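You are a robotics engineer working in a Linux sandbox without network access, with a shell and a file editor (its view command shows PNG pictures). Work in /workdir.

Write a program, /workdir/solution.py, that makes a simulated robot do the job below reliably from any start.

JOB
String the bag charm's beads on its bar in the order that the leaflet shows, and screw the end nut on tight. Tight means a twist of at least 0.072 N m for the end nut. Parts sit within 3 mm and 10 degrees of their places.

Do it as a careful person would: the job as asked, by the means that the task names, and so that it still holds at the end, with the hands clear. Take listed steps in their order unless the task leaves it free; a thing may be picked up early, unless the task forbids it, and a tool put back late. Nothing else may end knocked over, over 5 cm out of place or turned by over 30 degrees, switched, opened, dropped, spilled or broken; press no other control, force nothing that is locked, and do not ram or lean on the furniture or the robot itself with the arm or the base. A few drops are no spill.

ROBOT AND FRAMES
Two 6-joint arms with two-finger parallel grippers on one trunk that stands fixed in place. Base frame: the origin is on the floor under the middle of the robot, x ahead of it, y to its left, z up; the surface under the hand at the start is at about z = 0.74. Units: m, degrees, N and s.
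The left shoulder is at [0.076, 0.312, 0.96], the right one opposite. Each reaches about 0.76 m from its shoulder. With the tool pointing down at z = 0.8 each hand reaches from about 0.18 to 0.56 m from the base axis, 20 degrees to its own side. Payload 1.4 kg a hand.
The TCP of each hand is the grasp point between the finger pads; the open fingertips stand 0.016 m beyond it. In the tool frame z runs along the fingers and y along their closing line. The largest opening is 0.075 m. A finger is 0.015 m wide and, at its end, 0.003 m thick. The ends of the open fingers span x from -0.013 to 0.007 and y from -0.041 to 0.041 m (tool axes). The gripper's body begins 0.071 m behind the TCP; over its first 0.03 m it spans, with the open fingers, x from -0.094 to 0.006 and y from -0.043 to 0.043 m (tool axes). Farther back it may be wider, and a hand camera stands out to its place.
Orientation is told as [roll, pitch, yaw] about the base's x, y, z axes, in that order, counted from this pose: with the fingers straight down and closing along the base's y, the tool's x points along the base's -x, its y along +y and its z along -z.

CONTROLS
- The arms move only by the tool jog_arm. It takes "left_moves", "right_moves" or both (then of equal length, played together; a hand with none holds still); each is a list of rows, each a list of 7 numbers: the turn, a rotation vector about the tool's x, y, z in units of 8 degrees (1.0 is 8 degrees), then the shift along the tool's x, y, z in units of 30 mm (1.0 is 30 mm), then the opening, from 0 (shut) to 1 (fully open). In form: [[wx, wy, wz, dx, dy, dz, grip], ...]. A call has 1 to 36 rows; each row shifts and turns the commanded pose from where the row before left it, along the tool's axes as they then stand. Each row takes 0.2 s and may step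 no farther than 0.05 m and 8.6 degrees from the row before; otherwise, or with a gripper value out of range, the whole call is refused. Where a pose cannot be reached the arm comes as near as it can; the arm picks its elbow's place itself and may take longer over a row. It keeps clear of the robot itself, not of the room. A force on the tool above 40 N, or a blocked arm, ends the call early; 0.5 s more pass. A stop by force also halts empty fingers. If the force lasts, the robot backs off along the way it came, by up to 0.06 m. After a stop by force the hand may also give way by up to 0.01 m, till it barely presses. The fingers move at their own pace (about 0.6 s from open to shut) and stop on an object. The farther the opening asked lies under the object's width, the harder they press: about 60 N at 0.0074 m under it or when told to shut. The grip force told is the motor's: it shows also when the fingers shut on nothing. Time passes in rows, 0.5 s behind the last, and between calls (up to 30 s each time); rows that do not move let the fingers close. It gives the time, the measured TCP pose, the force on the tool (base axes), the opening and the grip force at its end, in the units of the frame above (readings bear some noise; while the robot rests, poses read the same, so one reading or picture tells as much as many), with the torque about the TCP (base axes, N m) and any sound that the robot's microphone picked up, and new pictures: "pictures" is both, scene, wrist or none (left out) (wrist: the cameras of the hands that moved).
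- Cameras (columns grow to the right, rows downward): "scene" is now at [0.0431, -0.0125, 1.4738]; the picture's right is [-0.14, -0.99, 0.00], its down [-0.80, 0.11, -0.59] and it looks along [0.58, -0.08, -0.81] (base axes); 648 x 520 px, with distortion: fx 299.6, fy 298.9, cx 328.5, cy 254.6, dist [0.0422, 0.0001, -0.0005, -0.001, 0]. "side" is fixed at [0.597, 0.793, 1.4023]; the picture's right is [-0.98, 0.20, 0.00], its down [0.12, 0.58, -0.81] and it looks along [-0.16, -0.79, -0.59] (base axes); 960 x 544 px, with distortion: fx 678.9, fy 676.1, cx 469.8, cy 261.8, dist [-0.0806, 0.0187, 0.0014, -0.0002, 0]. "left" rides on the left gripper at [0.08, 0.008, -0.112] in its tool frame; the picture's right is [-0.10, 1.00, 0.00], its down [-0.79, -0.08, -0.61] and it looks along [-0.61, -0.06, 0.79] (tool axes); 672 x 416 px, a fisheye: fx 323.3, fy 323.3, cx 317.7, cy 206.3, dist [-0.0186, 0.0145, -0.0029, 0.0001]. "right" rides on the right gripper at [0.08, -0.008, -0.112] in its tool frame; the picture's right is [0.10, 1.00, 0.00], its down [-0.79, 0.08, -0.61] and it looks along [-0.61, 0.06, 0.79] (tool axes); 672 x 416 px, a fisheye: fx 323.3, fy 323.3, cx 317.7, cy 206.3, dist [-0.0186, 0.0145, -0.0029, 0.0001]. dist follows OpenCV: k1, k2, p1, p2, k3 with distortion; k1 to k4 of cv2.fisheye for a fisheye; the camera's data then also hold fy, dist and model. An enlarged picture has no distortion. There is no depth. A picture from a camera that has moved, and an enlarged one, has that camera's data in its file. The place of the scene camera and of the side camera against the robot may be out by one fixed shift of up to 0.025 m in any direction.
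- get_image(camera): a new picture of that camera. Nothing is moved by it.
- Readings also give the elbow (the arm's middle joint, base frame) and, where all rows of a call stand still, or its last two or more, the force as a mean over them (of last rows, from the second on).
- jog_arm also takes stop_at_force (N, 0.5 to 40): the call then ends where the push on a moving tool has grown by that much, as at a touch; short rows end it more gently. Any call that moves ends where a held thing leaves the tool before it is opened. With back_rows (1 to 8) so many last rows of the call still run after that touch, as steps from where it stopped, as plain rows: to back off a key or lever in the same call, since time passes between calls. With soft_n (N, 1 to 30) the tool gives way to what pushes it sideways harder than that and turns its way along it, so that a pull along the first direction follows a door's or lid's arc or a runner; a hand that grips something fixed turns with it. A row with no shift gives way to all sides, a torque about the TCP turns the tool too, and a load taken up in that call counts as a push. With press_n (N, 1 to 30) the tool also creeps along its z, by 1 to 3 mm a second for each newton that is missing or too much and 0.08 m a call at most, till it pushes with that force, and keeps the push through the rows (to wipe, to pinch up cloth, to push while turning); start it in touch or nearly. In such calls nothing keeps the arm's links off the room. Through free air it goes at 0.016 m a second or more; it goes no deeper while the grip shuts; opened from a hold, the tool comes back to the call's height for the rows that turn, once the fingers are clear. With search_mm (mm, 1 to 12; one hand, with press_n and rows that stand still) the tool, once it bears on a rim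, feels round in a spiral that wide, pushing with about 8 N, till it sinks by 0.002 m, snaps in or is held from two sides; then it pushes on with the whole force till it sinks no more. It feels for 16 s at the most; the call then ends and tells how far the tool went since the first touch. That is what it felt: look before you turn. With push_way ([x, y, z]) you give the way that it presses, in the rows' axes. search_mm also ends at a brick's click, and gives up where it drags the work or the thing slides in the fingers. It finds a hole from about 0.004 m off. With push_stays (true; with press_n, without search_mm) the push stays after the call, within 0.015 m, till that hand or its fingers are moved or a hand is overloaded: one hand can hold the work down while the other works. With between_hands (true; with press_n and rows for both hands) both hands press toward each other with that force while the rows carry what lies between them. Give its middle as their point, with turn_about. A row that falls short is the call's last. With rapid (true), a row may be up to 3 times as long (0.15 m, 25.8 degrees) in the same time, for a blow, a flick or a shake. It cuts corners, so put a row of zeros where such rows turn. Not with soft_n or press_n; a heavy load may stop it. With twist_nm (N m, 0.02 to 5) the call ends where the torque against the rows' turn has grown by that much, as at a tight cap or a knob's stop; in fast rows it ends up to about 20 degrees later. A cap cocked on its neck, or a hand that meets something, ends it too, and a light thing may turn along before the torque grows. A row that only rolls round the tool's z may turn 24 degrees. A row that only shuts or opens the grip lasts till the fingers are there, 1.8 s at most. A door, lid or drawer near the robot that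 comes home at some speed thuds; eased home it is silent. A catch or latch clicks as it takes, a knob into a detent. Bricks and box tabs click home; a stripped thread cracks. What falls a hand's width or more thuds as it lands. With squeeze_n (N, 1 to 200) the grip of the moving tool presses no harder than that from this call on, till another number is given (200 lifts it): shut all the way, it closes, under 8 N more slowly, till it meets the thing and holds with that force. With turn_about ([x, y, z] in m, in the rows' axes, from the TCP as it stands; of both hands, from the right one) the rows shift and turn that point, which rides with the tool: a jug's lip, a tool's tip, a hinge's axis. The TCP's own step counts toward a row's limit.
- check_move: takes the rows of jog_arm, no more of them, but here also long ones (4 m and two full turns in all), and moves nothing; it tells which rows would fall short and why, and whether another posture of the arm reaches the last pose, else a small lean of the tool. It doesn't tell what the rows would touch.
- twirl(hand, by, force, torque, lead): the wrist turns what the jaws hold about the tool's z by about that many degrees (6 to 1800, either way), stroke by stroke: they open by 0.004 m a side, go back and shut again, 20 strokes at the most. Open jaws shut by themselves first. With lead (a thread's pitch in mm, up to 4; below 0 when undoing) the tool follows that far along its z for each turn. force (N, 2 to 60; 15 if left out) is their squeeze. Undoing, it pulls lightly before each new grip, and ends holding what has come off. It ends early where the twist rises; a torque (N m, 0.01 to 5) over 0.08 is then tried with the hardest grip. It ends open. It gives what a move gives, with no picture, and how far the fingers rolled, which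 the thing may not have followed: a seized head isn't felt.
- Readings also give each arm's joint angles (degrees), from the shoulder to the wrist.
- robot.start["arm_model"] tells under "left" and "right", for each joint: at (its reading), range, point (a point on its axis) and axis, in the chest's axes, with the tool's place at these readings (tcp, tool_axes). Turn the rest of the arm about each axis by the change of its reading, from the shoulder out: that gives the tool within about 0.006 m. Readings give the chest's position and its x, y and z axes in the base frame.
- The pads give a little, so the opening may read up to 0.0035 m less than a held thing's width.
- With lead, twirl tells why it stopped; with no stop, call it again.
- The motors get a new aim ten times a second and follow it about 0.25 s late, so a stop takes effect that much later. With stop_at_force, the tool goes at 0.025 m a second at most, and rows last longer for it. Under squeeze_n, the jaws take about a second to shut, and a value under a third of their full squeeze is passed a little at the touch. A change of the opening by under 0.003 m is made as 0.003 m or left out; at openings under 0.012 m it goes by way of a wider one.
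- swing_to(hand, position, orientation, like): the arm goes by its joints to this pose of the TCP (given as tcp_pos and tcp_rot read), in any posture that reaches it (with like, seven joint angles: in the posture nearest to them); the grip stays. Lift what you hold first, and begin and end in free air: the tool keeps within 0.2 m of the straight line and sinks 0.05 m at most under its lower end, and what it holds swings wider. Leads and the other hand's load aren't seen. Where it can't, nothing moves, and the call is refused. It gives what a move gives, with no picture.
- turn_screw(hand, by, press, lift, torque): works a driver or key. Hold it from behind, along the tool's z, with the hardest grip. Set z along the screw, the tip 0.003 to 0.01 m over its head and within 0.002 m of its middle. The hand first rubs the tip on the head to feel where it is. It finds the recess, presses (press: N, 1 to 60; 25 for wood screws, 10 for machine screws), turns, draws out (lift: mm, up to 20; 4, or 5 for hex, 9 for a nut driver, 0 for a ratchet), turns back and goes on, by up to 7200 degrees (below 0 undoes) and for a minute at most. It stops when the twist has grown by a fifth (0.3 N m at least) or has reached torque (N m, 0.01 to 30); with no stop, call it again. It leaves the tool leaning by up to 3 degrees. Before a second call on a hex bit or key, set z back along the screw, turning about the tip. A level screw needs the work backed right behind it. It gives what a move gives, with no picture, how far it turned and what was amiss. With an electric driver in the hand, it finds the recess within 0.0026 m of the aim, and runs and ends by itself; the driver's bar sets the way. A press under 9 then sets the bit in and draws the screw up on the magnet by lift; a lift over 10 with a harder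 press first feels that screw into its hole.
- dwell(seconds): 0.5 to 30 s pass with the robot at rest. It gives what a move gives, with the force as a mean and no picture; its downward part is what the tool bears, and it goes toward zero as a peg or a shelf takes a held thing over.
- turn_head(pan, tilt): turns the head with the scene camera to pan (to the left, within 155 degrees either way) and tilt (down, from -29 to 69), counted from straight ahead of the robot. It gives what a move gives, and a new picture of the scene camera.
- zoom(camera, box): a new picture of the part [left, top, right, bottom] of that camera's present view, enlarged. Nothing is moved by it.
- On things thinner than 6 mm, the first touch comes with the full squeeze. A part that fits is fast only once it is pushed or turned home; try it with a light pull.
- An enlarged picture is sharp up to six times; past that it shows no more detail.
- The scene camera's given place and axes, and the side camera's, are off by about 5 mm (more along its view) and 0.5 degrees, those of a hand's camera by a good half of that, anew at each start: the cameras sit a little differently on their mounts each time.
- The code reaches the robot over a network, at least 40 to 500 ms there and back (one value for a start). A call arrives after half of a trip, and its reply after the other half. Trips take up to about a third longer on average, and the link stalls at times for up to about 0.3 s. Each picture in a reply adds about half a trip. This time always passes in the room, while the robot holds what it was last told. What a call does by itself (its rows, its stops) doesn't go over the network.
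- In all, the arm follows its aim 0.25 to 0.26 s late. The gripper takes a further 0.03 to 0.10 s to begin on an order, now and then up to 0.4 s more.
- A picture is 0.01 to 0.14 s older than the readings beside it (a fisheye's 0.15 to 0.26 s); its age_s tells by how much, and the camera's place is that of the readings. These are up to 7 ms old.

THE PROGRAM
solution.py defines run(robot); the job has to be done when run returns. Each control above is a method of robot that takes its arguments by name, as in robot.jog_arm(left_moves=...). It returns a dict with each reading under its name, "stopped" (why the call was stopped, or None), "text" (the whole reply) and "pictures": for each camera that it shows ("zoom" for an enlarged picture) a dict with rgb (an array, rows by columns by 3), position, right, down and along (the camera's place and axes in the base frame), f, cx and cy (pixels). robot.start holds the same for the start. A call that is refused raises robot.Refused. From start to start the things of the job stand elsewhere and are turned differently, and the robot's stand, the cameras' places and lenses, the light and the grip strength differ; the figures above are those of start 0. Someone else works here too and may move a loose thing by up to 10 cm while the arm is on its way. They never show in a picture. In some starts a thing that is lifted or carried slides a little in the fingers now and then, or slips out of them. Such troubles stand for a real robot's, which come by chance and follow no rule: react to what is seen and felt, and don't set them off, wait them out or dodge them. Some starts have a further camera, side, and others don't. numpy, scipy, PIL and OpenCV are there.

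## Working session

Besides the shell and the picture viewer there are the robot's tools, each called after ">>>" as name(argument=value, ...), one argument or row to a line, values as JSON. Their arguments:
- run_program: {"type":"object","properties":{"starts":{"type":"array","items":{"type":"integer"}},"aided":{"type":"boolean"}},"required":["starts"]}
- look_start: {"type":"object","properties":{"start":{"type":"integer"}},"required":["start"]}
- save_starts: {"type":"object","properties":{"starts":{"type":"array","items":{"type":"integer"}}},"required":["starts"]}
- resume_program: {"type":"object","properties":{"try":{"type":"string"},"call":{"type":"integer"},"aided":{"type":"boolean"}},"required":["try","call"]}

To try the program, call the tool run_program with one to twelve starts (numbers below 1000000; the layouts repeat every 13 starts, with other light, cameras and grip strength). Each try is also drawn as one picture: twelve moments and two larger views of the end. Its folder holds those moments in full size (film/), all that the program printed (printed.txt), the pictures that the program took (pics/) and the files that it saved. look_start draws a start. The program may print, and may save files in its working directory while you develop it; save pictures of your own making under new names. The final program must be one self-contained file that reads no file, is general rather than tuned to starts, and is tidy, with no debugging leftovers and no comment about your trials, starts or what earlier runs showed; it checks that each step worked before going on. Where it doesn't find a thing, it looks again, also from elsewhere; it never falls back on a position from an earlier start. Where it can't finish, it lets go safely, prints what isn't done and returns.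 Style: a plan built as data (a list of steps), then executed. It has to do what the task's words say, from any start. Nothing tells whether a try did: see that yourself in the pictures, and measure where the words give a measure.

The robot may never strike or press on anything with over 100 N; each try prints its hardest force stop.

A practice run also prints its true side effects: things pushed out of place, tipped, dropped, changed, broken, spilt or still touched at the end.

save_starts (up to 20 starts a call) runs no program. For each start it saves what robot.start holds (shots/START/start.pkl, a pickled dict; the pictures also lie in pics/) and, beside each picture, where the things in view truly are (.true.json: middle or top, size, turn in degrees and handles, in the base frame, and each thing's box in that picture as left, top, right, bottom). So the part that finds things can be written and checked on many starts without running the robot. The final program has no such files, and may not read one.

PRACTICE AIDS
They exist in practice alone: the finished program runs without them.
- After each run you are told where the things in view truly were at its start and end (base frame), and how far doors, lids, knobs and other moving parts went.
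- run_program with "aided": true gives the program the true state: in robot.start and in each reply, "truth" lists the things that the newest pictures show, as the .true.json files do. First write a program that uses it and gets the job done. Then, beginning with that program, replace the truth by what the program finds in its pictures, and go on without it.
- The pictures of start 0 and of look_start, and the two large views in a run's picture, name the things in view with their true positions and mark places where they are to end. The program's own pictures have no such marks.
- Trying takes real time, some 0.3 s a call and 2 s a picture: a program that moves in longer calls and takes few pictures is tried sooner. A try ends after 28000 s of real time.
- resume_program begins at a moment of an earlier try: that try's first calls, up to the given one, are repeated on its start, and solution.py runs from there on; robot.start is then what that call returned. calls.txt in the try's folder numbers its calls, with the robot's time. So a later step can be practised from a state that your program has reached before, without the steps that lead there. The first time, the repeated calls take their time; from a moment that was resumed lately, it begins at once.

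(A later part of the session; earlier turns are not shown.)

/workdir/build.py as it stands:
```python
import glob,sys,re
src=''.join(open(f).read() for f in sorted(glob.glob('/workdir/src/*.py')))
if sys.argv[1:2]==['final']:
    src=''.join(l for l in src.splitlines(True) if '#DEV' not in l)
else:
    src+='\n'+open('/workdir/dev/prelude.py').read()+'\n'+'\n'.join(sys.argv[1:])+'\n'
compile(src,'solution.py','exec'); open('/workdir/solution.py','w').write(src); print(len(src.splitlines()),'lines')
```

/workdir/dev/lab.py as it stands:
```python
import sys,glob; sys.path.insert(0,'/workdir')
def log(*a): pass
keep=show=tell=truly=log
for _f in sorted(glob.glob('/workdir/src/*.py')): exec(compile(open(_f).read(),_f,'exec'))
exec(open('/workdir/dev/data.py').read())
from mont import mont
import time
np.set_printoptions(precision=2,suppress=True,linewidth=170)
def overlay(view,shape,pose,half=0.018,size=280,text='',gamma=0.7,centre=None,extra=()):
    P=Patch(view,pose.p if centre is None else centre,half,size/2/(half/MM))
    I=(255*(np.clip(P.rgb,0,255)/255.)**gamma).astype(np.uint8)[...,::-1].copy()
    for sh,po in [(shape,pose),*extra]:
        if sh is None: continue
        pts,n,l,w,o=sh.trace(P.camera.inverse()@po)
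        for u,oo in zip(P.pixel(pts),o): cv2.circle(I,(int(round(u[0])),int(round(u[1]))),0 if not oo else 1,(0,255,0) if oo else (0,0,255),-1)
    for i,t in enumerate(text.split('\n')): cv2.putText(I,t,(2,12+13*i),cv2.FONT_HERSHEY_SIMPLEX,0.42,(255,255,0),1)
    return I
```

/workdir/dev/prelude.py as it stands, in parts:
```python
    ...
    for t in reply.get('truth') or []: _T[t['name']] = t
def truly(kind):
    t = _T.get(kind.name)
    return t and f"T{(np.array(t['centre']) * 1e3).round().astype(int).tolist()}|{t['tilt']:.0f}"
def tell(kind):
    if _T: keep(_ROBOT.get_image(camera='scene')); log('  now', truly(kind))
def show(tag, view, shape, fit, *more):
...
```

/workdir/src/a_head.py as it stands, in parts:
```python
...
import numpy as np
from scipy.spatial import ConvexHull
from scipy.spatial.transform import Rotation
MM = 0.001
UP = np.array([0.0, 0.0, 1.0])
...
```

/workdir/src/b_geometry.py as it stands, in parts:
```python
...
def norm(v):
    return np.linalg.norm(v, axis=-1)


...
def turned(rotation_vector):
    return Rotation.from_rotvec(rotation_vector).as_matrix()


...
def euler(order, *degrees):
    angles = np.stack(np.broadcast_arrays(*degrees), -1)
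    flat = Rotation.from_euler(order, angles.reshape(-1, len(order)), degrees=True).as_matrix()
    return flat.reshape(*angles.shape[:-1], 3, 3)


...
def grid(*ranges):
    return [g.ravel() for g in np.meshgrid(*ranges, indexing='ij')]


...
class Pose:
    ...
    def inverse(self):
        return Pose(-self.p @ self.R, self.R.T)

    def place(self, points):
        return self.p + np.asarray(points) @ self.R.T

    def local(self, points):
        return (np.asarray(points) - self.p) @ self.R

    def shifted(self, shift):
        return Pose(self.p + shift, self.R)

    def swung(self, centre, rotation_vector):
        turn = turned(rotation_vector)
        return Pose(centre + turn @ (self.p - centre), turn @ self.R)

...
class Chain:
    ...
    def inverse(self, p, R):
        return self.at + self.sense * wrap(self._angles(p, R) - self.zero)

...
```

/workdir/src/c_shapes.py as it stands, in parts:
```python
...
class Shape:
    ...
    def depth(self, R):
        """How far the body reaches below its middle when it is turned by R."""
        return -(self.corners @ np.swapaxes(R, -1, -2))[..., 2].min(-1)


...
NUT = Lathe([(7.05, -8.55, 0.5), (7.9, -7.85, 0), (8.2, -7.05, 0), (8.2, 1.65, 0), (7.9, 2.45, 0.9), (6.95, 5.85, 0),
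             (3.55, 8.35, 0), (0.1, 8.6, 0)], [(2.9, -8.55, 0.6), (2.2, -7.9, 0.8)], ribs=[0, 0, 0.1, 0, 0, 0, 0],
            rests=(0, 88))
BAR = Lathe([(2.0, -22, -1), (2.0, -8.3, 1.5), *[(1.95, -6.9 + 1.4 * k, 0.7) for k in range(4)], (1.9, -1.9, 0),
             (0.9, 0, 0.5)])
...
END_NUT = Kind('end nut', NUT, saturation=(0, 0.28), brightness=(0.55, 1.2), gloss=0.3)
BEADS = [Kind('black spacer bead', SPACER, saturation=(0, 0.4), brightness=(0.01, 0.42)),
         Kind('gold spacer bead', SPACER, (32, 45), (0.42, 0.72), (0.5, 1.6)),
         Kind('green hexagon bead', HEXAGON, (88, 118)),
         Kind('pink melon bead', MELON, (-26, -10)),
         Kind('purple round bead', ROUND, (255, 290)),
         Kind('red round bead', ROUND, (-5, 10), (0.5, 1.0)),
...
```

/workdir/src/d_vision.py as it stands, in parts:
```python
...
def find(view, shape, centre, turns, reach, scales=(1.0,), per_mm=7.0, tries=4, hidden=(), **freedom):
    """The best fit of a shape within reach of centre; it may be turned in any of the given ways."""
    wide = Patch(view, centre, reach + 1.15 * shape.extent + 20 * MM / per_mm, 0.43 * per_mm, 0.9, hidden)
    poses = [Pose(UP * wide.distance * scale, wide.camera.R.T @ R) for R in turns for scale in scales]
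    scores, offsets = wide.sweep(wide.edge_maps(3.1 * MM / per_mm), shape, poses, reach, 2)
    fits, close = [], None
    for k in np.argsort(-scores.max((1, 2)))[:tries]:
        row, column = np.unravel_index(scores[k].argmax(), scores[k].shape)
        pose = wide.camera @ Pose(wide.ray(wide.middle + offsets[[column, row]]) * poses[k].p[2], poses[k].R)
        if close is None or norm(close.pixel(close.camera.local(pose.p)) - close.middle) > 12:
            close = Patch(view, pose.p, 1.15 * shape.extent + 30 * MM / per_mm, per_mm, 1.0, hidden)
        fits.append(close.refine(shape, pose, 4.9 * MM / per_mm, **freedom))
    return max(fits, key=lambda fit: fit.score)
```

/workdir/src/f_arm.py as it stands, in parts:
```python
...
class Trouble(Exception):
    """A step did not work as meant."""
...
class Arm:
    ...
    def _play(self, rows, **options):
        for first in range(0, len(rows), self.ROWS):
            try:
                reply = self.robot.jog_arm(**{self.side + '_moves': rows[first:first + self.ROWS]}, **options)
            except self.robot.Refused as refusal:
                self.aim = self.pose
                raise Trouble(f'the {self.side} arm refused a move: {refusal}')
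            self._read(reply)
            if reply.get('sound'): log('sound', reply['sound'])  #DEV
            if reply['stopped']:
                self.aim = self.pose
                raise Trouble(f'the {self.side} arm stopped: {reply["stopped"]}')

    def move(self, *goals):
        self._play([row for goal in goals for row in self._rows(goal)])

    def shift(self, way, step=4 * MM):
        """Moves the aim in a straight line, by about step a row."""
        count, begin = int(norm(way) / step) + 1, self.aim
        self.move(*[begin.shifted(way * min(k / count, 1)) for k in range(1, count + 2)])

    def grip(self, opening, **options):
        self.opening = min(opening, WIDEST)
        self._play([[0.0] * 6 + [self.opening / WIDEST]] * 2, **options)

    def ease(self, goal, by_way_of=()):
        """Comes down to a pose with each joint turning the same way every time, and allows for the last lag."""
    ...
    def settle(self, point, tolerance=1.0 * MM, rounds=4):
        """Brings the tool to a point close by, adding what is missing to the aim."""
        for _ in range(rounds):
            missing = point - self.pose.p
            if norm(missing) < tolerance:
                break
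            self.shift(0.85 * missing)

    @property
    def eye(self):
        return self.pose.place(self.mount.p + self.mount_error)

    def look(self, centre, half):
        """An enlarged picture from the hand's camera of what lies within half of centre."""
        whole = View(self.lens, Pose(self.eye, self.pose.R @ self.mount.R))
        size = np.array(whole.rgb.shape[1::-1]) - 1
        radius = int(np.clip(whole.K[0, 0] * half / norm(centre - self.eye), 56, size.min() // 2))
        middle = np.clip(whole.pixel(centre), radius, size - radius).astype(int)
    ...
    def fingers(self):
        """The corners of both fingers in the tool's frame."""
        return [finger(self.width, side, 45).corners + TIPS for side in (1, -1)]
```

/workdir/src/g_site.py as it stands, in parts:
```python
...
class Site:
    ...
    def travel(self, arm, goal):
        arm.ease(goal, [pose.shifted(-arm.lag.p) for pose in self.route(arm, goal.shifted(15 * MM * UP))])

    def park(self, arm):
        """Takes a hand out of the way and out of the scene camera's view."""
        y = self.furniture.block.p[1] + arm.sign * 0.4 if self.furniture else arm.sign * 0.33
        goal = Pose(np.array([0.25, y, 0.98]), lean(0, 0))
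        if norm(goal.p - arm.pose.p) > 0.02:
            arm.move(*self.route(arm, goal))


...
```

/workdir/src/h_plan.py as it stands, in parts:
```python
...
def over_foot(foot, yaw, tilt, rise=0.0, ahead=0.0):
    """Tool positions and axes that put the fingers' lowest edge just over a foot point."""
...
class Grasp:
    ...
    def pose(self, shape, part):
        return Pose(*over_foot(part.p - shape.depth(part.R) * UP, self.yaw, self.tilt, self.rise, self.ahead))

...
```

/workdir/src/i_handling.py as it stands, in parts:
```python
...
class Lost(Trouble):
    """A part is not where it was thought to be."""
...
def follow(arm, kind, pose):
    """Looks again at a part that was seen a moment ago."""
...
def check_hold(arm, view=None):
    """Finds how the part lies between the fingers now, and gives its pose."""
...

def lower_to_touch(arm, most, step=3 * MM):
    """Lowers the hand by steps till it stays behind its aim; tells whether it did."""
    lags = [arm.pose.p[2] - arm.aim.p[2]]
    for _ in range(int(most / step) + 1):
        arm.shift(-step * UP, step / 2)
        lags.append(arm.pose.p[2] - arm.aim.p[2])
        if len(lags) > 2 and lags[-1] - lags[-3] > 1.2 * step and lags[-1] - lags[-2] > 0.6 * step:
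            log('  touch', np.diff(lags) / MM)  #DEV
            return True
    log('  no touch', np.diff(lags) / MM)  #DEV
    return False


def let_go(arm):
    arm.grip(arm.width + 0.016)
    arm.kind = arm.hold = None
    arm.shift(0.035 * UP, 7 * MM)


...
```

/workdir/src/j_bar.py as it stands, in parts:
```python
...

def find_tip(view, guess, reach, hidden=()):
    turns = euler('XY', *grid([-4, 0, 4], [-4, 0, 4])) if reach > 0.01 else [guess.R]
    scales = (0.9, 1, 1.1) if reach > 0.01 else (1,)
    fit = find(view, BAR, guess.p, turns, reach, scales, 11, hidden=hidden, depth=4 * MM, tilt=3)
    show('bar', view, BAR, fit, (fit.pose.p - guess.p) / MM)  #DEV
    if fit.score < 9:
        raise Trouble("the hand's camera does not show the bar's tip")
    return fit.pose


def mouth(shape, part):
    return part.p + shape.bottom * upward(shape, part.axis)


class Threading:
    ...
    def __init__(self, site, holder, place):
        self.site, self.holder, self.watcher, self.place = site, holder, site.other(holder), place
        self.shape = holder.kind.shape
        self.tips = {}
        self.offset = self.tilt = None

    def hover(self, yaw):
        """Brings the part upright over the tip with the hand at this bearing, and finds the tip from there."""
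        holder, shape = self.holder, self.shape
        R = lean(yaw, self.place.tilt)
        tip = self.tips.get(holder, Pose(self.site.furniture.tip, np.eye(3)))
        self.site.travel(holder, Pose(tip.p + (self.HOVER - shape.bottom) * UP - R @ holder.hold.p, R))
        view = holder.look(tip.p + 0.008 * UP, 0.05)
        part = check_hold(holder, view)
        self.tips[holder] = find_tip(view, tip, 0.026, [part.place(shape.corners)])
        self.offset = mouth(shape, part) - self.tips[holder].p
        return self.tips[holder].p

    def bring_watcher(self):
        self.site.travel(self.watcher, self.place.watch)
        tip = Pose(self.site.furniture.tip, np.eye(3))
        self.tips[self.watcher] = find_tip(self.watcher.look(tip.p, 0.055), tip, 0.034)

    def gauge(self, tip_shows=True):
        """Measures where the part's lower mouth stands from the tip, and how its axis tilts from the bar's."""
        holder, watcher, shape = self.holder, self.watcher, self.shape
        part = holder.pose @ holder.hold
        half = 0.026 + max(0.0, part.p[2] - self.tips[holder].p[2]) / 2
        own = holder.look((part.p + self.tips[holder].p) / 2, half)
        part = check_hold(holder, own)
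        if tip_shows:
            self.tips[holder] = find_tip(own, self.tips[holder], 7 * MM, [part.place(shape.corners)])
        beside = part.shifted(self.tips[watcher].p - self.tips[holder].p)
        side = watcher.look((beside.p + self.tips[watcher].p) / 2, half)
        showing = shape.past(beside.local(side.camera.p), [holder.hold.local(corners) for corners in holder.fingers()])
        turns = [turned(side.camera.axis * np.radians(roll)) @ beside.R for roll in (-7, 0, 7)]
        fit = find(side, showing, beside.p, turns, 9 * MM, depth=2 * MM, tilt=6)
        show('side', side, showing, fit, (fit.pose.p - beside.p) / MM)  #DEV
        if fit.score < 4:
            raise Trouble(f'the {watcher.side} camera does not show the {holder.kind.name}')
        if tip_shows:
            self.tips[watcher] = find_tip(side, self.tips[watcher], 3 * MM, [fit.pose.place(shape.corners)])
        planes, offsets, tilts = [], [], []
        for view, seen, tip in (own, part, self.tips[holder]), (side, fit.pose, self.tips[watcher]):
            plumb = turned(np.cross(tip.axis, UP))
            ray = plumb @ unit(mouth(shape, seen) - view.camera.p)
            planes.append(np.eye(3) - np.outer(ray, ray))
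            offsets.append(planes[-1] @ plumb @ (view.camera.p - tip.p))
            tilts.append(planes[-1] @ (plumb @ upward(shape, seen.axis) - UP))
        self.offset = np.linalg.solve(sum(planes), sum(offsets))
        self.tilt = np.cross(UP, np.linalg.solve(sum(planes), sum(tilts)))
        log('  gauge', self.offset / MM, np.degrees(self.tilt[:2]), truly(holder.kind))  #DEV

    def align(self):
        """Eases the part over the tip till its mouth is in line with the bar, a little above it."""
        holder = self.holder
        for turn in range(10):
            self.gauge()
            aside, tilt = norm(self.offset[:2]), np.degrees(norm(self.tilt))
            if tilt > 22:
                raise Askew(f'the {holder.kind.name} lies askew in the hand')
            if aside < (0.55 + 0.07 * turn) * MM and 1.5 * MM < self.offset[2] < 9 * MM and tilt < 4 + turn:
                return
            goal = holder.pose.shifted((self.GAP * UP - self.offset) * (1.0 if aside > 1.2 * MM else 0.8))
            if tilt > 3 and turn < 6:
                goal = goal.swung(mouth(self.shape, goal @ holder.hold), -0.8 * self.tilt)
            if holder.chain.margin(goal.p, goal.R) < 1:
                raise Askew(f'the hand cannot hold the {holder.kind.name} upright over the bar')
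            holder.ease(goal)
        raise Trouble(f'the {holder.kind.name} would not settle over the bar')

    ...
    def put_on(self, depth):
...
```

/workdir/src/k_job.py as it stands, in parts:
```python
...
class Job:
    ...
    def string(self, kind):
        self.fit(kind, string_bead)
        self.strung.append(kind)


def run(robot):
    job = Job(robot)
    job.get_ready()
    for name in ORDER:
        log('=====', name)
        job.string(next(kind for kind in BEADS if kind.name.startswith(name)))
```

View /tmp/m1.png

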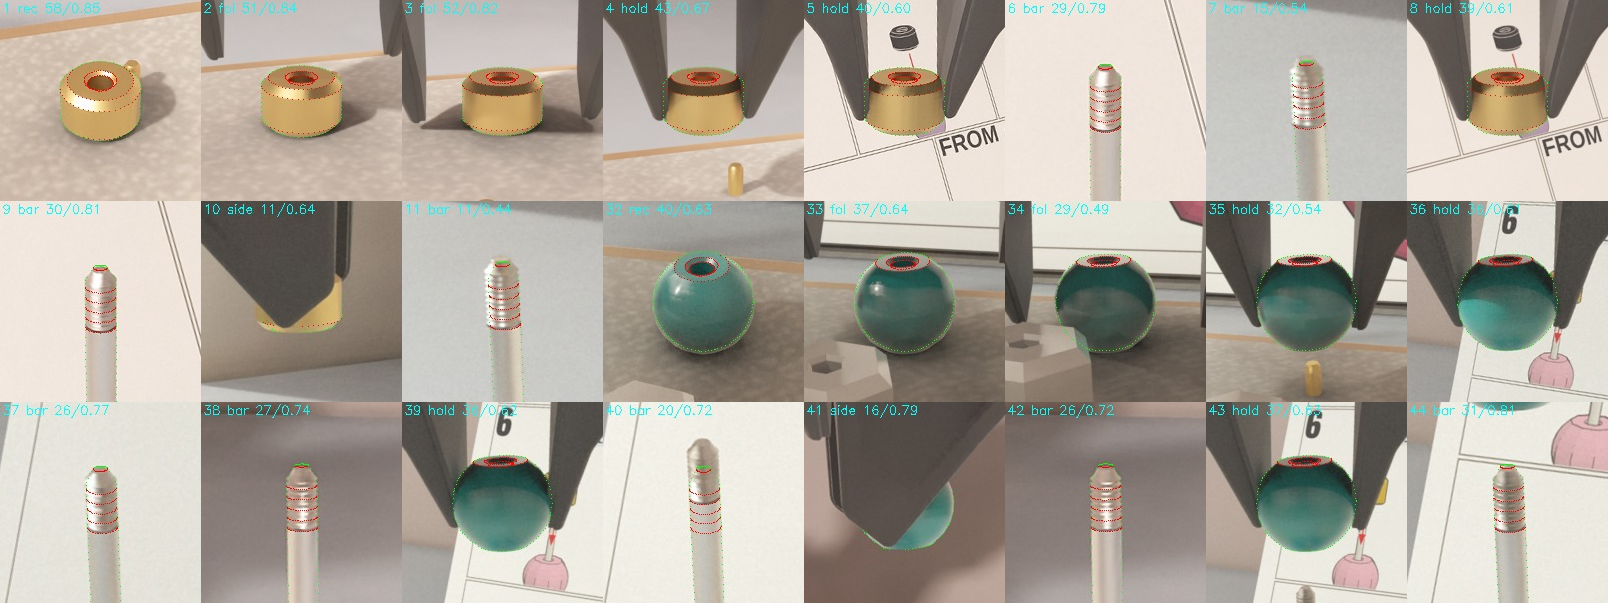

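```bash
cd /workdir && ls -la dev runs | head -70 | awk '{print $5,$9}' | tr '\n' ';'; grep -l -i "stroke" dev/* runs/*/solution.py 2>/dev/null | head
```

```text
 ; ;4096 .;4096 ..;1577 aided.py;3418 base.py;725 data.py;2478 exp1.py;805 exp10.py;3237 exp11.py;1267 exp2.py;611 exp3.py;1129 exp4.py;796 exp5.py;1215 exp6.py;1111 exp7.py;1866 exp8.py;961 exp9.py;3643 kin.py;963 lab.py;1649 prelude.py; ; ; ;4096 .;4096 ..;4096 002_start0;4096 004_start0;4096 005_start0;4096 005_start1;4096 005_start8;4096 006_start0;4096 007_start0;4096 008_start0;4096 009_start0;4096 010_start0;4096 011_start0;4096 012_start0;4096 013_start0;4096 014_start0;4096 015_start13;4096 015_start14;4096 015_start15;4096 015_start16;4096 015_start17;4096 015_start18;4096 015_start19;4096 015_start20;4096 015_start21;4096 015_start22;4096 015_start23;4096 015_start24;4096 016_start25;4096 017_start39;4096 017_start40;4096 017_start41;4096 017_start42;4096 017_start43;4096 017_start44;4096 017_start45;4096 017_start46;4096 017_start47;4096 017_start48;4096 017_start49;4096 017_start50;4096 018_start0;dev/aided.py
dev/exp5.py
dev/exp6.py
dev/exp7.py
runs/008_start0/solution.py
runs/009_start0/solution.py
runs/010_start0/solution.py
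runs/011_start0/solution.py
runs/012_start0/solution.py
runs/013_start0/solution.py
```

```bash
cd /workdir && cat dev/aided.py dev/exp6.py dev/exp7.py; head -c 2500 runs/010_start0/printed.txt; echo; echo ----; head -c 2500 runs/011_start0/printed.txt
```

```text
CORNER=np.array([0.005,0,0.016])
def settle(a,p,R,n=4,tol=0.0007,**kw):
    for i in range(n):
        e=p-a.p
        if np.linalg.norm(e)<tol: break
        a.go(a.pc+e*0.9,R,**kw)
def tr(a,name):
    a.look(); return thing(a.truth,name)
def show(a,name,tag=''):
    t=tr(a,name); b=thing(a.truth,'charm bar'); k=thing(a.truth,'block')
    print(tag,t and (t['centre'],t['yaw'],t['tilt']),'bar',b and (b['centre'],b['yaw'],b['tilt']),'F',a.F,'dp',(a.p-a.pc)*1e3,'w',a.w, a.r.get('sound') or '')
    return t
def pick(a,name,t,tilt,sq=30,clear=0.002,yaw=None):
    c=np.array(t['centre']); R=lean(a.az(c) if yaw is None else yaw,tilt)
    foot=np.array([c[0],c[1],t['foot_top_z'][0]+clear]); p=foot-R@CORNER
    a.go(p+[0,0,0.1],R,grip=(t['size'][0]+0.014)/0.075)
    a.go(p+[0,0,0.025],R); a.go(p+[0,0,0.003],R,step=0.01); settle(a,p,R)
    a.zoom(a.look().pix(c),35)
    a.go(a.pc,R,grip=0,squeeze_n=sq); print('grip',a.w,a.r[a.side+'_finger_force'])
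    show(a,name,'shut')
    a.go(a.pc+[0,0,0.03],R,step=0.01); t=show(a,name,'up')
    a.zoom(a.view.pix(t['centre']),35)
    return R
def servo(a,name,goal,R,n=8):
    for i in range(n):
        t=tr(a,name); e=goal-np.array(t['centre'])
        if np.abs(e[:2]).max()<0.0005 and abs(e[2])<0.002: break
        a.go(a.pc+e*0.8,R)
    show(a,name,'servo')
def watch(b,P,half=30):
    b.zoom(b.look().pix(P),half)
def stroke_rows(a,c,deg,n,dz=0):
    rows=[]; p0=a.pc.copy(); R0=a.Rc.copy()
    for i in range(1,n+1):
        Q=rotv([0,0,np.radians(deg)*i/n]); rows+=a.rows(c+Q@(p0-c)+[0,0,dz*i/n],Q@R0,n=1)
    return rows
def run(robot):
    L=Arm(robot,'left'); a=Arm(robot,'right')
    T=robot.start['truth']; tip=np.array([0.55,0.005,0.889])
    R=pick(a,'nut',thing(T,'nut'),45)
    t=tr(a,'nut'); G=a.R.T@(np.array(t['centre'])-a.p); print('G',G*1e3)
    R=lean(75,45)
    a.go(a.pc*[1,1,0]+[0,0,0.94],a.Rc)
    a.go(tip+[0,0,0.03]-R@G,R)
    servo(a,'nut',tip+[0,0,0.013],R)
    c0=a.p+a.R@G
    a.go(a.pc-[0,0,0.010],R,step=0.002); show(a,'nut','down')
    c=c0-[0,0,0.007]
    a.play(stroke_rows(a,a.pc+a.Rc@G,-90,12)); show(a,'nut','turn')
    a.go(a.pc,a.Rc,grip=0.36); show(a,'nut','open')
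    a.go(c-a.Rc@G,a.Rc)
    for k in range(26):
        rows=stroke_rows(a,c,90,11)
        a.play(rows); 
        a.go(a.pc,a.Rc,grip=0,squeeze_n=20); 
        t=tr(a,'nut'); e0=np.array(t['centre'])*1e3
        r=a.play(stroke_rows(a,c,-90,11)); t=tr(a,'nut'); e1=np.array(t['centre'])*1e3; F=a.F; Tq=a.T
        snd=[l for l in r['text'].split('\n') if 'sound' in l or 'heard' in l]
        a.go(a.pc,a.Rc,grip=0.36); t=tr(a,'nut'); b=thing(a.truth,'charm bar'); bl=thing(a.truth,'block')
        print(k,e0,e1,t['centre'],t['yaw'],t['tilt'],b and (b['centre'],b['yaw']),bl and bl['yaw'],F,Tq,snd)
        if k%4==0: watch(a,tip,56)
def run(robot):
    a=Arm(robot,'right'); a.grip=0.36; a.take(robot.start)
    G=np.array([-0.002,0,0.005]); tip=np.array([0.55,0.005,0.889])
    c=np.array([0.5495,0.002,0.8895])
    a.go(c-a.Rc@G,a.Rc)
    a.play(stroke_rows(a,c,60,8))
    for k,sq in enumerate([5,5,5,5,5,5,5,5,5,8,8,12,12,16,20,25,30,40,50,60,60]):
        d0=(a.p-a.pc)*1e3
        settle(a,c-a.Rc@G,a.Rc,n=2,tol=0.0012)
        a.go(a.pc,a.Rc,grip=0,squeeze_n=sq); ff=a.r['right_finger_force']; w=a.w
        T0=a.T
        if k%4==0: watch(a,tip,56)
        r=a.play(stroke_rows(a,a.pc+a.Rc@G,-45,6)); T1=a.T
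        Ts=[]
        for i in range(2): a.take(robot.dwell(seconds=0.5)); Ts.append(a.T)
        t1=thing(a.r['truth'],'nut'); b1=thing(a.r['truth'],'charm bar')
        snd=[l for l in r['text'].split('\n') if not l.startswith(('left','right','chest','head','t:'))]
        r=a.go(a.pc,a.Rc,grip=0.36); t=thing(a.r['truth'],'nut'); b=thing(a.r['truth'],'charm bar')
        print(sq,ff,w,'held',t1['centre'],t1['yaw'],b1['yaw'],'free',t['yaw'],T0[2],T1[2],np.mean(Ts,0),d0,snd)
        a.play(stroke_rows(a,a.pc+a.Rc@G,45,6))
['stopped', 'text', 't', 'left_tcp_pos', 'left_tcp_rot', 'left_contact_force', 'left_mean force', 'left_ft_torque', 'left_width', 'left_finger_force', 'left_joint angles', 'left_elbow', 'right_tcp_pos', 'right_tcp_rot', 'right_contact_force', 'right_mean force', 'right_ft_torque', 'right_width', 'right_finger_force', 'right_joint angles', 'right_elbow', "right joints allow a turn about the tool's z of", 'chest position', 'chest axes', 'head pan, tilt', 'truth', 'pictures', 'arm_model']
5 6.5 0.0151 held [0.551, 0.006, 0.891] 162.0 -91.0 free 162.0 -91.0 -0.02 0.07 [0.01 0.02 0.04] [3.  1.5 1.3] []
5 3.4 0.0155 held [0.55, 0.005, 0.891] 124.0 -91.0 free 124.0 -91.0 0.0 0.07 [ 0.01 -0.01  0.03] [-2.6 -1.9 -0.5] []
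5 5.2 0.0153 held [0.551, 0.005, 0.891] 85.0 -91.0 free 85.0 -91.0 -0.02 0.09 [ 0.02 -0.02  0.  ] [-2.2 -1.7 -0.2] []
5 6.3 0.0153 held [0.552, 0.006, 0.891] 47.0 -91.0 free 48.0 -91.0 0.0 0.11 [0.   0.01 0.03] [ 0.4 -0.4  0.2] []
5 7.3 0.0149 held [0.552, 0.006, 0.891] 10.0 -91.0 free 11.0 -91.0 -0.02 0.03 [ 0.03 -0.02  0.04] [5.  4.  0.4] []
8 6.9 0.0147 held [0.552, 0.006, 0.89] -28.0 -91.0 free -27.0 -90.0 0.0 0.07 [ 0.03 -0.02  0.03] [-1.6 -1.7 -0.6] []
8 7.4 0.0147 held [0.552, 0.005, 0.89] -64.0 -91.0 free -64.0 -90.0 0.02 0.12 [0.02 0.04 0.05] [ 0.7 -0.1  0.5] []
12 0.0 0.0 held [0.554, 0.01, 0.891] -63.0 -90.0 free -67.0 -90.0 -0.01 0.03 [ 0.03 -0.04  0.04] [-0.7  0.6  1.6] []
 324.8 dp [-9.86 -4.16 -2.6 ] dr [-0.28  1.38 19.47] F [ 0.6 -0.7 -0.7] T [ 0.   -0.02  0.03] w 0.0 stopped in row 5 (right hand): the held thing left the tool; the commanded pose is now the measured one
12 12.5 0.0141 held [0.553, 0.007, 0.89] -69.0 -90.0 free -69.0 -90.0 0.02 0.03 [-0.01  0.03  0.04] [ 0.5 -0.2  0.7] ['stopped in row 5 (right hand): the held thing left the tool; the commanded pose is now the measured one']
16 0.1 0.0 held [0.553, 0.005, 0.89] -69.0 -90.0 free -69.0 -90.0 -0.01 0.06 [0.   0.04 0.01] [-6.  -4.  -0.8] []
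20 0.1 0.0006 held [0.553, 0.005, 0.89] -69.0 -90.0 free -69.0 -90.0 0.01 0.05 [-0.01 -0.01  0.03] [1.  0.2 0.6] []
25 2.6 0.0 held [0.553, 0.007, 0.89] -69.0 -90.0 free -69.0 -90.0 0.04 0.05 [0.02 0.02 0.02] [1.5 0.1 1.2] []
30 0.0 0.0 held [0.552, 0.006, 0.89] -69.0 -90.0 free -69.0 -90.0 0.02 0.05 [0.01 0.01 0.01] [0.3 0.6 0.2] []
40 13.4 0.0 held [0.551, 0.006, 0.89] -69.0 -90.0 free -69.0 -90.0 -0.01 0.03 [ 0.02 -0.01  0.01] [ 0.2 -0.1 -0.1] []
50 35.2 0.0 held [0.55, 0.005, 0.89] -69.0 -90.0 free -69.0 -90.0 -0.02 0.04 [-0.   -0
----
5 6.6 0.0151 held [0.553, 0.002, 0.891] 157.0 -90.0 free 157.0 0.03 0.07 [0.04 0.02 0.05] [-1.99  2.89  2.69] []
5 7.2 0.0151 held [0.553, 0.001, 0.891] 112.0 -90.0 free 113.0 -0.05 0.12 [0.06 0.01 0.01] [-2.57  2.99  1.51] []
5 6.1 0.0151 held [0.554, 0.002, 0.891] 69.0 -90.0 free 69.0 -0.01 0.09 [-0.01  0.01  0.04] [-2.88  3.74  3.18] []
5 7.7 0.0153 held [0.553, 0.002, 0.891] 25.0 -90.0 free 25.0 0.01 0.04 [0.06 0.02 0.06] [-4.43  2.77  1.35] []
5 6.2 0.0153 held [0.553, 0.001, 0.891] -19.0 -90.0 free -19.0 -0.01 0.07 [0.03 0.01 0.03] [-3.74  2.53  1.34] []
5 7.3 0.0153 held [0.554, 0.001, 0.891] -64.0 -90.0 free -64.0 0.04 0.11 [ 0.03 -0.03  0.06] [-4.24  2.53  1.64] []
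5 6.4 0.0151 held [0.552, 0.0, 0.89] -78.0 -91.0 free -78.0 -0.02 0.07 [ 0.01 -0.01  0.04] [-5.64  3.23  0.64] []
5 6.7 0.0155 held [0.55, 0.001, 0.89] -79.0 -91.0 free -78.0 -0.03 0.08 [0.04 0.01 0.04] [-4.46  1.41  2.03] []
5 6.6 0.0155 held [0.55, 0.001, 0.89] -79.0 -91.0 free -79.0 0.02 0.04 [0.01 0.02 0.03] [-5.46  1.71  1.53] []
8 11.3 0.0153 held [0.55, 0.001, 0.89] -89.0 -91.0 free -89.0 0.04 0.07 [ 0.03 -0.01  0.06] [-6.26  1.41  0.33] []
8 10.9 0.0158 held [0.55, 0.001, 0.89] -89.0 -91.0 free -89.0 0.0 0.1 [0.   0.01 0.12] [-6.09  1.45  1.84] []
12 16.0 0.0155 held [0.55, 0.001, 0.89] -89.0 -91.0 free -89.0 0.03 0.14 [0.   0.01 0.11] [-7.28  2.24  1.18] []
12 16.1 0.0155 held [0.55, 0.002, 0.89] -89.0 -91.0 free -88.0 0.01 0.1 [ 0.01 -0.01  0.08] [-6.84  0.45  1.92] []
16 15.1 0.0155 held [0.55, 0.001, 0.89] -89.0 -91.0 free -88.0 0.02 0.15 [-0.01 -0.01  0.12] [-7.26  1.61  2.64] []
20 17.5 0.0155 held [0.55, 0.001, 0.89] -89.0 -91.0 free -89.0 -0.01 0.14 [0.02 0.01 0.09] [-8.01  0.11  1.55] []
25 21.4 0.0153 held [0.55, 0.001, 0.89] -89.0 -91.0 free -88.0 0.0 0.16 [0.01 0.01 0.12] [-8.41  0.14  1.24] []
30 28.9 0.0153 held [0.55, 0.002, 0.89] -89.0 -91.0 free -88.0 -0.01 0.2 [ 0.03 -0.06  0.13] [-8.41  0.94  3.14] []
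40 38.2 0.0151 held [0.55, 0.002, 0.89] -89.0 -91.0 free -89.0 0.0 0.21 [-0.01 -0.03  0.19] [-9.55  0.06  1.58] []
50 49.4 0.0151 held [0.551, 0.004, 0.89] -89.0 -91.0 free -88.0 0.03 0.24 [-0.04 -0.01  0.24] [-10.41   0.19   0.71] []
60 59.8 0.0149 held [0.552, 0.004, 0.89] -89.0 -91.0 free -88.0 0.0 0.3 [-0.04 -0.03  0.27] [-10.78   0.09   1.68] []
60 60.5 0.0149 held [0.55, 0.004, 0.89] -89.0 -91.0 free -89.0 0.02 0.31 [-0.08 -0.01  0.26] [-10.58  -0.61   2.38] []
```

```bash
cd /workdir && cat > /tmp/e1.py <<'EOF'
import re
def sub(f, a, b, n=1):
    s=open(f).read(); assert s.count(a)>=1, (f,a); open(f,'w').write(s.replace(a,b) if n==0 else s.replace(a,b,n))
def block(f, start, end, new):
    s=open(f).read(); i=s.index(start); j=len(s) if end is None else s.index(end,i+1); open(f,'w').write(s[:i]+new+s[j:])
EOF
cp /tmp/e1.py dev/ed.py
cat > /tmp/e2.py <<'EOF'
exec(open('/workdir/dev/ed.py').read())
sub('src/a_head.py','from scipy.spatial import','from scipy.ndimage import maximum_filter\nfrom scipy.spatial import')
sub('src/d_vision.py','''    for k in np.argsort(-scores.max((1, 2)))[:tries]:
        row, column = np.unravel_index(scores[k].argmax(), scores[k].shape)
''','''    peaks = np.argwhere(scores == maximum_filter(scores, (1, 3, 3)))
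    for k, row, column in peaks[np.argsort(-scores[tuple(peaks.T)])[:tries]]:
''')
sub('src/f_arm.py',"if reply.get('sound'): log('sound', reply['sound'])  #DEV","heard(reply)  #DEV")
block('src/f_arm.py','    def settle(','    @property\n    def eye','')
block('src/i_handling.py','def pick(','def lower_to_touch','''def straddle(grasp, kind, part):
    """Lines the open fingers up over a part by eye and lowers them straight down around it; gives its pose."""
    arm, shape = grasp.arm, kind.shape
    above, drift = UP * (2 * shape.depth(part.R) + 3 * MM), np.zeros(3)
    for turn in range(8):
        arm.ease(grasp.pose(shape, part).shifted(above - drift))
        part = follow(arm, kind, part)
        miss = grasp.pose(shape, part).p - arm.pose.p
        if norm((miss - drift)[:2]) > (1.3 + 0.35 * turn) * MM:
            continue
        arm.shift((miss[2] + 2 * MM) * UP)
        low = follow(arm, kind, part)
        miss = grasp.pose(shape, low).p - arm.pose.p
        log('  miss', miss / MM)  #DEV
        if norm(miss[:2]) < (2.4 + 0.3 * turn) * MM:
            arm.shift(min(miss[2], 0.0) * UP)
            log('  left', (grasp.pose(shape, low).p - arm.pose.p) / MM)  #DEV
            if arm.pose.p[2] > grasp.pose(shape, low).p[2] + 4 * MM:
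                break
            return low
        drift = drift - 0.7 * miss * [1, 1, 0]
        arm.shift(above)
    raise Trouble(f'the fingers could not get down around the {kind.name}')


def pick(grasp, kind, part):
    arm = grasp.arm
    part = straddle(grasp, kind, part)
    arm.grip(0, squeeze_n=SQUEEZE)
    if not 6 * MM < arm.width < 2 * kind.shape.extent:
        raise Trouble(f'the fingers missed the {kind.name}')
    arm.kind, arm.hold = kind, arm.pose.inverse() @ part
    arm.shift(0.03 * UP)
    check_hold(arm)


''')
block('src/j_bar.py','def find_tip','def mouth','''def find_tip(view, guess, reach, hidden=(), ranging=True):
    """The pose of the bar's tip; its distance is judged by its size if ranging, and else kept as guessed."""
    turns = euler('XY', *grid([-4, 0, 4], [-4, 0, 4])) if reach > 0.01 else [guess.R]
    scales = (0.92, 1, 1.08) if reach > 0.01 and ranging else (1,)
    fit = find(view, BAR, guess.p, turns, reach, scales, 11, 6, hidden, depth=(4 if ranging else 0.3) * MM, tilt=3)
    show('bar', view, BAR, fit, (fit.pose.p - guess.p) / MM)  #DEV
    if fit.score < 7:
        raise Trouble("the hand's camera does not show the bar's tip")
    return fit.pose


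''')
sub('src/j_bar.py',"self.watcher.look(tip.p, 0.055), tip, 0.034)","self.watcher.look(tip.p, 0.055), tip, 0.034, ranging=False)")
sub('src/j_bar.py',"[fit.pose.place(shape.corners)])","[fit.pose.place(shape.corners)], False)")
sub('src/j_bar.py','''        turns = [turned(side.camera.axis * np.radians(roll)) @ beside.R for roll in (-7, 0, 7)]
        fit = find(side, showing, beside.p, turns, 9 * MM, depth=2 * MM, tilt=6)
''','''        fit = find(side, showing, beside.p, [beside.R], 9 * MM, depth=3 * MM, tilt=2.5)
''')
sub('src/j_bar.py',"tilt < 4 + turn","tilt < 4.5 + turn")
sub('src/j_bar.py',"if tilt > 3 and turn < 6","if tilt > 4 and turn < 6")
open('src/j_bar.py','a').write('''

class Screwing(Threading):
    """Turns the nut down the bar in strokes about the bar's axis, with the hand leaning as it holds it."""
    LEAD_IN, STROKES, SQUEEZE, SEATED = 8.0, 70, 45.0, 0.09

    def __init__(self, site, holder, place):
        super().__init__(site, holder, place)
        self.begin = None
        self.trims = np.zeros((2, 3))
        self.seat = Pose(*over_foot(NUT.bottom * UP, 0.0, place.tilt, rise=-0.5 * MM)).local(np.zeros(3))

    def swing(self, first, last, sink=0.0):
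        """Turns the hand about the nut from one angle of the stroke to another, counted clockwise."""
        centre, goals = self.begin.place(self.seat), []
        for part in [*np.linspace(0, 1, int(abs(last - first) / 7.5) + 2)[1:], 1, 1]:
            angle = first + part * (last - first)
            trim = self.trims[0] + (self.trims[1] - self.trims[0]) * angle / self.place.sweep
            goals.append(self.begin.swung(centre, -np.radians(angle) * UP).shifted(trim - part * sink * UP))
        self.holder.move(*goals)

    def rehearse(self):
        """Makes a stroke in the air to learn how far the nut would stray from the bar in it."""
        holder, sweep = self.holder, self.place.sweep
        self.begin, before = holder.aim, self.offset
        self.swing(0, sweep)
        log('  rehearsed', truly(END_NUT))  #DEV
        tip = self.tips[holder]
        self.sight_tip()
        log('  strays', (self.offset - before) / MM, truly(END_NUT))  #DEV
        self.trims[1] = before - self.offset
        self.tips[holder] = tip

    def miss(self):
        """How far the nut is from its place between the open fingers."""
        holder = self.holder
        guess = holder.pose.place(self.seat)
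        view = holder.look(guess, 0.03)
        fit = find(view, NUT, guess, [np.eye(3)], 10 * MM, (0.97, 1, 1.03), depth=4 * MM, tilt=3)
        show('nut', view, NUT, fit, (fit.pose.p - guess) / MM, truly(END_NUT))  #DEV
        if fit.score < 8:
            raise Lost('the end nut is not on the bar')
        return fit.pose.p - guess

    def come_round(self):
        """Goes back with open fingers to where a stroke begins, till they stand well around the nut."""
        self.swing(self.place.sweep, 0)
        for turn in range(5):
            self.swing(0, self.LEAD_IN)
            miss = self.miss()
            fine = norm(miss) < (2.5 + 0.4 * turn) * MM
            self.trims[0] += miss * (0.5 if fine else 0.9)
            if fine:
                return
            self.swing(self.LEAD_IN, 0)
        raise Trouble('the fingers would not settle around the end nut')

    def run_down(self):
        holder, sweep = self.holder, self.place.sweep
        self.begin, twists, rises = holder.aim, [], 0
        for stroke in range(self.STROKES):
            if stroke:
                self.come_round()
                holder.grip(0, squeeze_n=self.SQUEEZE)
                if holder.width < 0.8 * NUT.width:
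                    raise Trouble('the fingers missed the end nut')
            self.swing(self.LEAD_IN if stroke else 0, sweep, 1.5 * MM if stroke < 4 else 0.0)
            twists.append(holder.torque[2])
            tell(END_NUT)  #DEV
            holder.grip(0.044)
            holder.kind = holder.hold = None
            log(' stroke', stroke, twists[-1], holder.torque[2], self.trims / MM)  #DEV
            if stroke < 5 or stroke % 3 == 0:
                self.trims[1] += 0.7 * self.miss()
            rises = rises + 1 if stroke > 3 and twists[-1] - np.median(twists[:-1]) > self.SEATED else 0
            if rises == 3:
                return
        raise Trouble('the end nut does not get tight')


def screw_nut(site, holder, place):
    screwing = Screwing(site, holder, place)
    screwing.hover(place.yaw)
    screwing.rehearse()
    screwing.hover(place.yaw)
    screwing.bring_watcher()
    screwing.put_on(4 * MM)
    site.park(screwing.watcher)
    screwing.run_down()
    let_go(holder)
''')
sub('src/j_bar.py','''        view = holder.look(tip.p + 0.008 * UP, 0.05)
        part = check_hold(holder, view)
        self.tips[holder] = find_tip(view, tip, 0.026, [part.place(shape.corners)])
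        self.offset = mouth(shape, part) - self.tips[holder].p
        return self.tips[holder].p
''','''        self.sight_tip()

    def sight_tip(self):
        holder, shape = self.holder, self.shape
        view = holder.look(self.tips[holder].p + 0.008 * UP, 0.05)
        part = check_hold(holder, view)
        self.tips[holder] = find_tip(view, self.tips[holder], 0.026, [part.place(shape.corners)])
        self.offset = mouth(shape, part) - self.tips[holder].p
''')
sub('src/j_bar.py','''        tip = self.tips.get(holder, Pose(self.site.furniture.tip, np.eye(3)))
        self.site.travel(holder, Pose(tip.p + (self.HOVER - shape.bottom) * UP - R @ holder.hold.p, R))
''','''        self.site.travel(holder, Pose(self.tips[holder].p + (self.HOVER - shape.bottom) * UP - R @ holder.hold.p, R))
''')
sub('src/j_bar.py',"self.tips = {}","self.tips = {arm: Pose(site.furniture.tip, np.eye(3)) for arm in site.arms}")
sub('src/j_bar.py',"        tip = Pose(self.site.furniture.tip, np.eye(3))\n","        tip = self.tips[self.watcher]\n")
sub('src/k_job.py','''        job.string(next(kind for kind in BEADS if kind.name.startswith(name)))''','''        job.fit(END_NUT, screw_nut) if name == 'nut' else job.string(next(kind for kind in BEADS if kind.name.startswith(name)))''')
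sub('dev/prelude.py','def truly','''def heard(reply):
    for l in reply['text'].split('\\n'):
        if 'sound' in l or 'thud' in l or 'crack' in l or 'click' in l: log('  HEARD', l[:80], [k for k in reply if 'sound' in k or 'hear' in k])
def truly''')
sub('dev/lab.py','keep=show','heard=keep=show')
EOF
python /tmp/e2.py && python build.py "ORDER=['gold','teal','white','pink','yellow','purple','black','nut']"
```

```text
1632 lines
```

>>> run_program(
  starts=[0,3],
  aided=true,
)

```text
start 0: the program ran to its end; ended at 1017 s after 614 calls; force stops 0; side effects: none; picture: runs/019_start0/film.png
truly, at the start (base frame, m): gold spacer bead middle [0.56, 0.209, 0.757], turned -131.0 degrees; teal round bead middle [0.568, -0.191, 0.76], turned 21.0 degrees; white hexagon bead middle [0.528, -0.19, 0.759], turned -69.0 degrees; pink melon bead middle [0.551, 0.113, 0.762], turned 86.0 degrees; yellow cube bead middle [0.581, 0.294, 0.748], turned 105.0 degrees; purple round bead middle [0.484, 0.22, 0.76], turned 172.0 degrees; black spacer bead middle [0.471, -0.129, 0.745], turned -89.0 degrees; end nut middle [0.482, -0.178, 0.76], turned -145.0 degrees
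truly, at the end (base frame, m): gold spacer bead middle [0.55, 0.005, 0.781], turned -147.0 degrees; teal round bead middle [0.55, 0.006, 0.794], turned 40.0 degrees; white hexagon bead middle [0.55, 0.005, 0.81], turned -69.0 degrees; pink melon bead middle [0.55, 0.005, 0.828], turned 56.0 degrees; yellow cube bead middle [0.55, 0.005, 0.847], turned 104.0 degrees; purple round bead middle [0.55, 0.006, 0.863], turned 161.0 degrees; black spacer bead middle [0.55, 0.005, 0.877], turned -69.0 degrees; end nut middle [0.449, -0.02, 0.749], turned -122.0 degrees; bead board middle [0.539, -0.166, 0.749], turned -90.0 degrees; bead board middle [0.54, 0.175, 0.749], turned -90.0 degrees; green hexagon bead middle [0.512, 0.125, 0.759], turned -90.0 degrees
Trying again: the hand's camera does not show the bar's tip.
Trying again: the hand's camera does not show the bar's tip.
Trying again: the hand's camera does not show the bar's tip.
Trying again: the hand's camera does not show the bar's tip.
Trying again: the hand's camera does not show the bar's tip.
Trying again: the hand's camera does not show the bar's tip.
Trying again: the hand's camera does not show the bar's tip.
Trying again: the hand's camera does not show the bar's tip.
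Traceback (most recent call last):
  File "solution.py", line 1627, in run
    try: _run(robot)
         ~~~~^^^^^^^
  File "solution.py", line 1597, in run
    job.fit(END_NUT, screw_nut) if name == 'nut' else job.string(next(kind for kind in BEADS if kind.name.startswith(name)))
    ~~~~~~~^^^^^^^^^^^^^^^^^^^^
  File "solution.py", line 1575, in fit
    raise Trouble(f'the {kind.name} could not be put on the bar')
<run_path>.Trouble: the end nut could not be put on the bar

start 3: the program ran to its end; ended at 876 s after 551 calls; force stops 0; side effects: none; picture: runs/019_start3/film.png
truly, at the start (base frame, m): gold spacer bead middle [0.524, 0.202, 0.757], turned 150.0 degrees; teal round bead middle [0.526, -0.25, 0.76], turned -66.0 degrees; white hexagon bead middle [0.49, -0.125, 0.747], turned -81.0 degrees; pink melon bead middle [0.544, 0.153, 0.762], turned -90.0 degrees; yellow cube bead middle [0.485, 0.2, 0.76], turned 99.0 degrees; purple round bead middle [0.643, 0.211, 0.748], turned -105.0 degrees; black spacer bead middle [0.589, -0.234, 0.757], turned -15.0 degrees; end nut middle [0.52, -0.29, 0.76], turned 160.0 degrees; bead board middle [0.54, -0.215, 0.749], turned -90.0 degrees
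truly, at the end (base frame, m): gold spacer bead middle [0.551, -0.045, 0.781], turned 145.0 degrees; teal round bead middle [0.55, -0.044, 0.794], turned -89.0 degrees; white hexagon bead middle [0.55, -0.044, 0.81], turned -61.0 degrees; pink melon bead middle [0.55, -0.044, 0.828], turned -118.0 degrees; yellow cube bead middle [0.55, -0.045, 0.847], turned 108.0 degrees; purple round bead middle [0.55, -0.044, 0.863], turned -157.0 degrees; black spacer bead middle [0.551, -0.045, 0.877], turned -6.0 degrees; end nut middle [0.521, -0.289, 0.76], turned 158.0 degrees; bead board middle [0.516, 0.127, 0.749], turned -89.0 degrees; green hexagon bead middle [0.488, 0.077, 0.759], turned -89.0 degrees; bead board middle [0.543, -0.214, 0.749], turned -92.0 degrees
Trying again: the white hexagon bead is not where it was seen.
Trying again: the right camera does not show the purple round bead.
Trying again: the hand's camera does not show the bar's tip.
Trying again: the end nut was not found.
Trying again: the end nut was not found.
Trying again: the end nut was not found.
Trying again: the end nut was not found.
Trying again: the end nut was not found.
Trying again: the end nut was not found.
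Trying again: the end nut was not found.
Trying again: the end nut was not found.
Traceback (most recent call last):
  File "solution.py", line 1627, in run
    try: _run(robot)
         ~~~~^^^^^^^
  File "solution.py", line 1597, in run
    job.fit(END_NUT, screw_nut) if name == 'nut' else job.string(next(kind for kind in BEADS if kind.name.startswith(name)))
    ~~~~~~~^^^^^^^^^^^^^^^^^^^^
  File "solution.py", line 1575, in fit
    raise Trouble(f'the {kind.name} could not be put on the bar')
<run_path>.Trouble: the end nut could not be put on the bar
```

```bash
cd /workdir && grep -n -A14 "===== nut" runs/019_start0/log.txt | cut -c1-150; grep -B12 -A12 "===== purple" runs/019_start3/log.txt | head -0; grep -E "survey|=====|put|touch|HEARD|tight" runs/019_start3/log.txt | cut -c1-170 | head -30; grep -E "put|touch" runs/019_start0/log.txt | cut -c1-170 | head -8
```

```text
308:===== nut
309- grasp right 18 45 0 0 0.13 True
310-   209 rec 25/0.54 True
311- seen [-3.5 -4.6 -3.2] 2.95 T[481, -178, 760]|0
312- grasp right 18 45 0 0 -1.37 True
313-   210 fol 24/0.54 [-0.3  1.7 -0.4]
314-   211 fol 25/0.55 [ 0.4  0.4 -0.3]
315-   212 fol 35/0.68 [-1.2  0.6  0.1]
316-  miss [-2.9  0.8 -2.9]
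317-   213 fol 25/0.55 [0.4 0.2 0.1]
318-   214 fol 34/0.64 [ 0.7  1.2 -0.4]
319-  miss [ 1.9  1.  -3.2]
320-  left [ 0.8  0.5 -2. ]
321-   215 hold 27/0.60 [ 1.3  0.3 11.6] [0. 0. 1.] 14.9
322-   216 hold 20/0.49 [ 1.5  0.1 11.5] [-0.  0.  1.] 14.9
survey gol40 yel32 gre32 bla30 whi29 red27 pin25 tea20 pur16 end12 whi9
===== gold
===== teal
===== white
survey yel32 bla32 gre32 whi29 red27 pin22 pur17 end10
===== pink
===== yellow
===== purple
  put [ 0.4 -0.   0.7] -36 45
  touch [ 1.4 -0.5 -0.3  0.2  0.6 -0.9  2.9  2.7]
survey bla33 gre30 red25 pur23
===== black
  put [ 0.4 -0.   0.7] 36 40
  touch [ 0.8 -0.6  1.   0.3  1.1  2.6]
survey gre30 bla29 red25
===== nut
survey gre31 red26
survey gre30 red26
survey gre30 red26
survey gre29 red26
survey gre30 red25
survey gre30 red26
survey gre30 red26
survey gre30 red25
    raise Trouble(f'the {kind.name} could not be put on the bar')
<run_path>.Trouble: the end nut could not be put on the bar
  put [ 0.4 -0.   0.7] 36 45
  touch [-2.   2.1 -1.1  0.3 -0.3 -0.6  0.  -0.5  1.1  2.7]
  put [ 0.4 -0.   0.7] 36 45
  touch [-0.3 -0.4 -0.7  1.1 -0.4 -0.8 -0.   0.6  0.1  2.7  2.8]
  put [ 0.4 -0.   0.7] 36 45
  touch [ 0.2  1.  -0.3  0.3  0.4 -0.3 -0.8  0.3 -0.4  2.1  2.8]
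  put [ 0.4 -0.   0.7] 36 45
  touch [-0.9 -1.9  0.5  0.6 -0.8  1.1 -0.4  1.   0.6  3.3]
```

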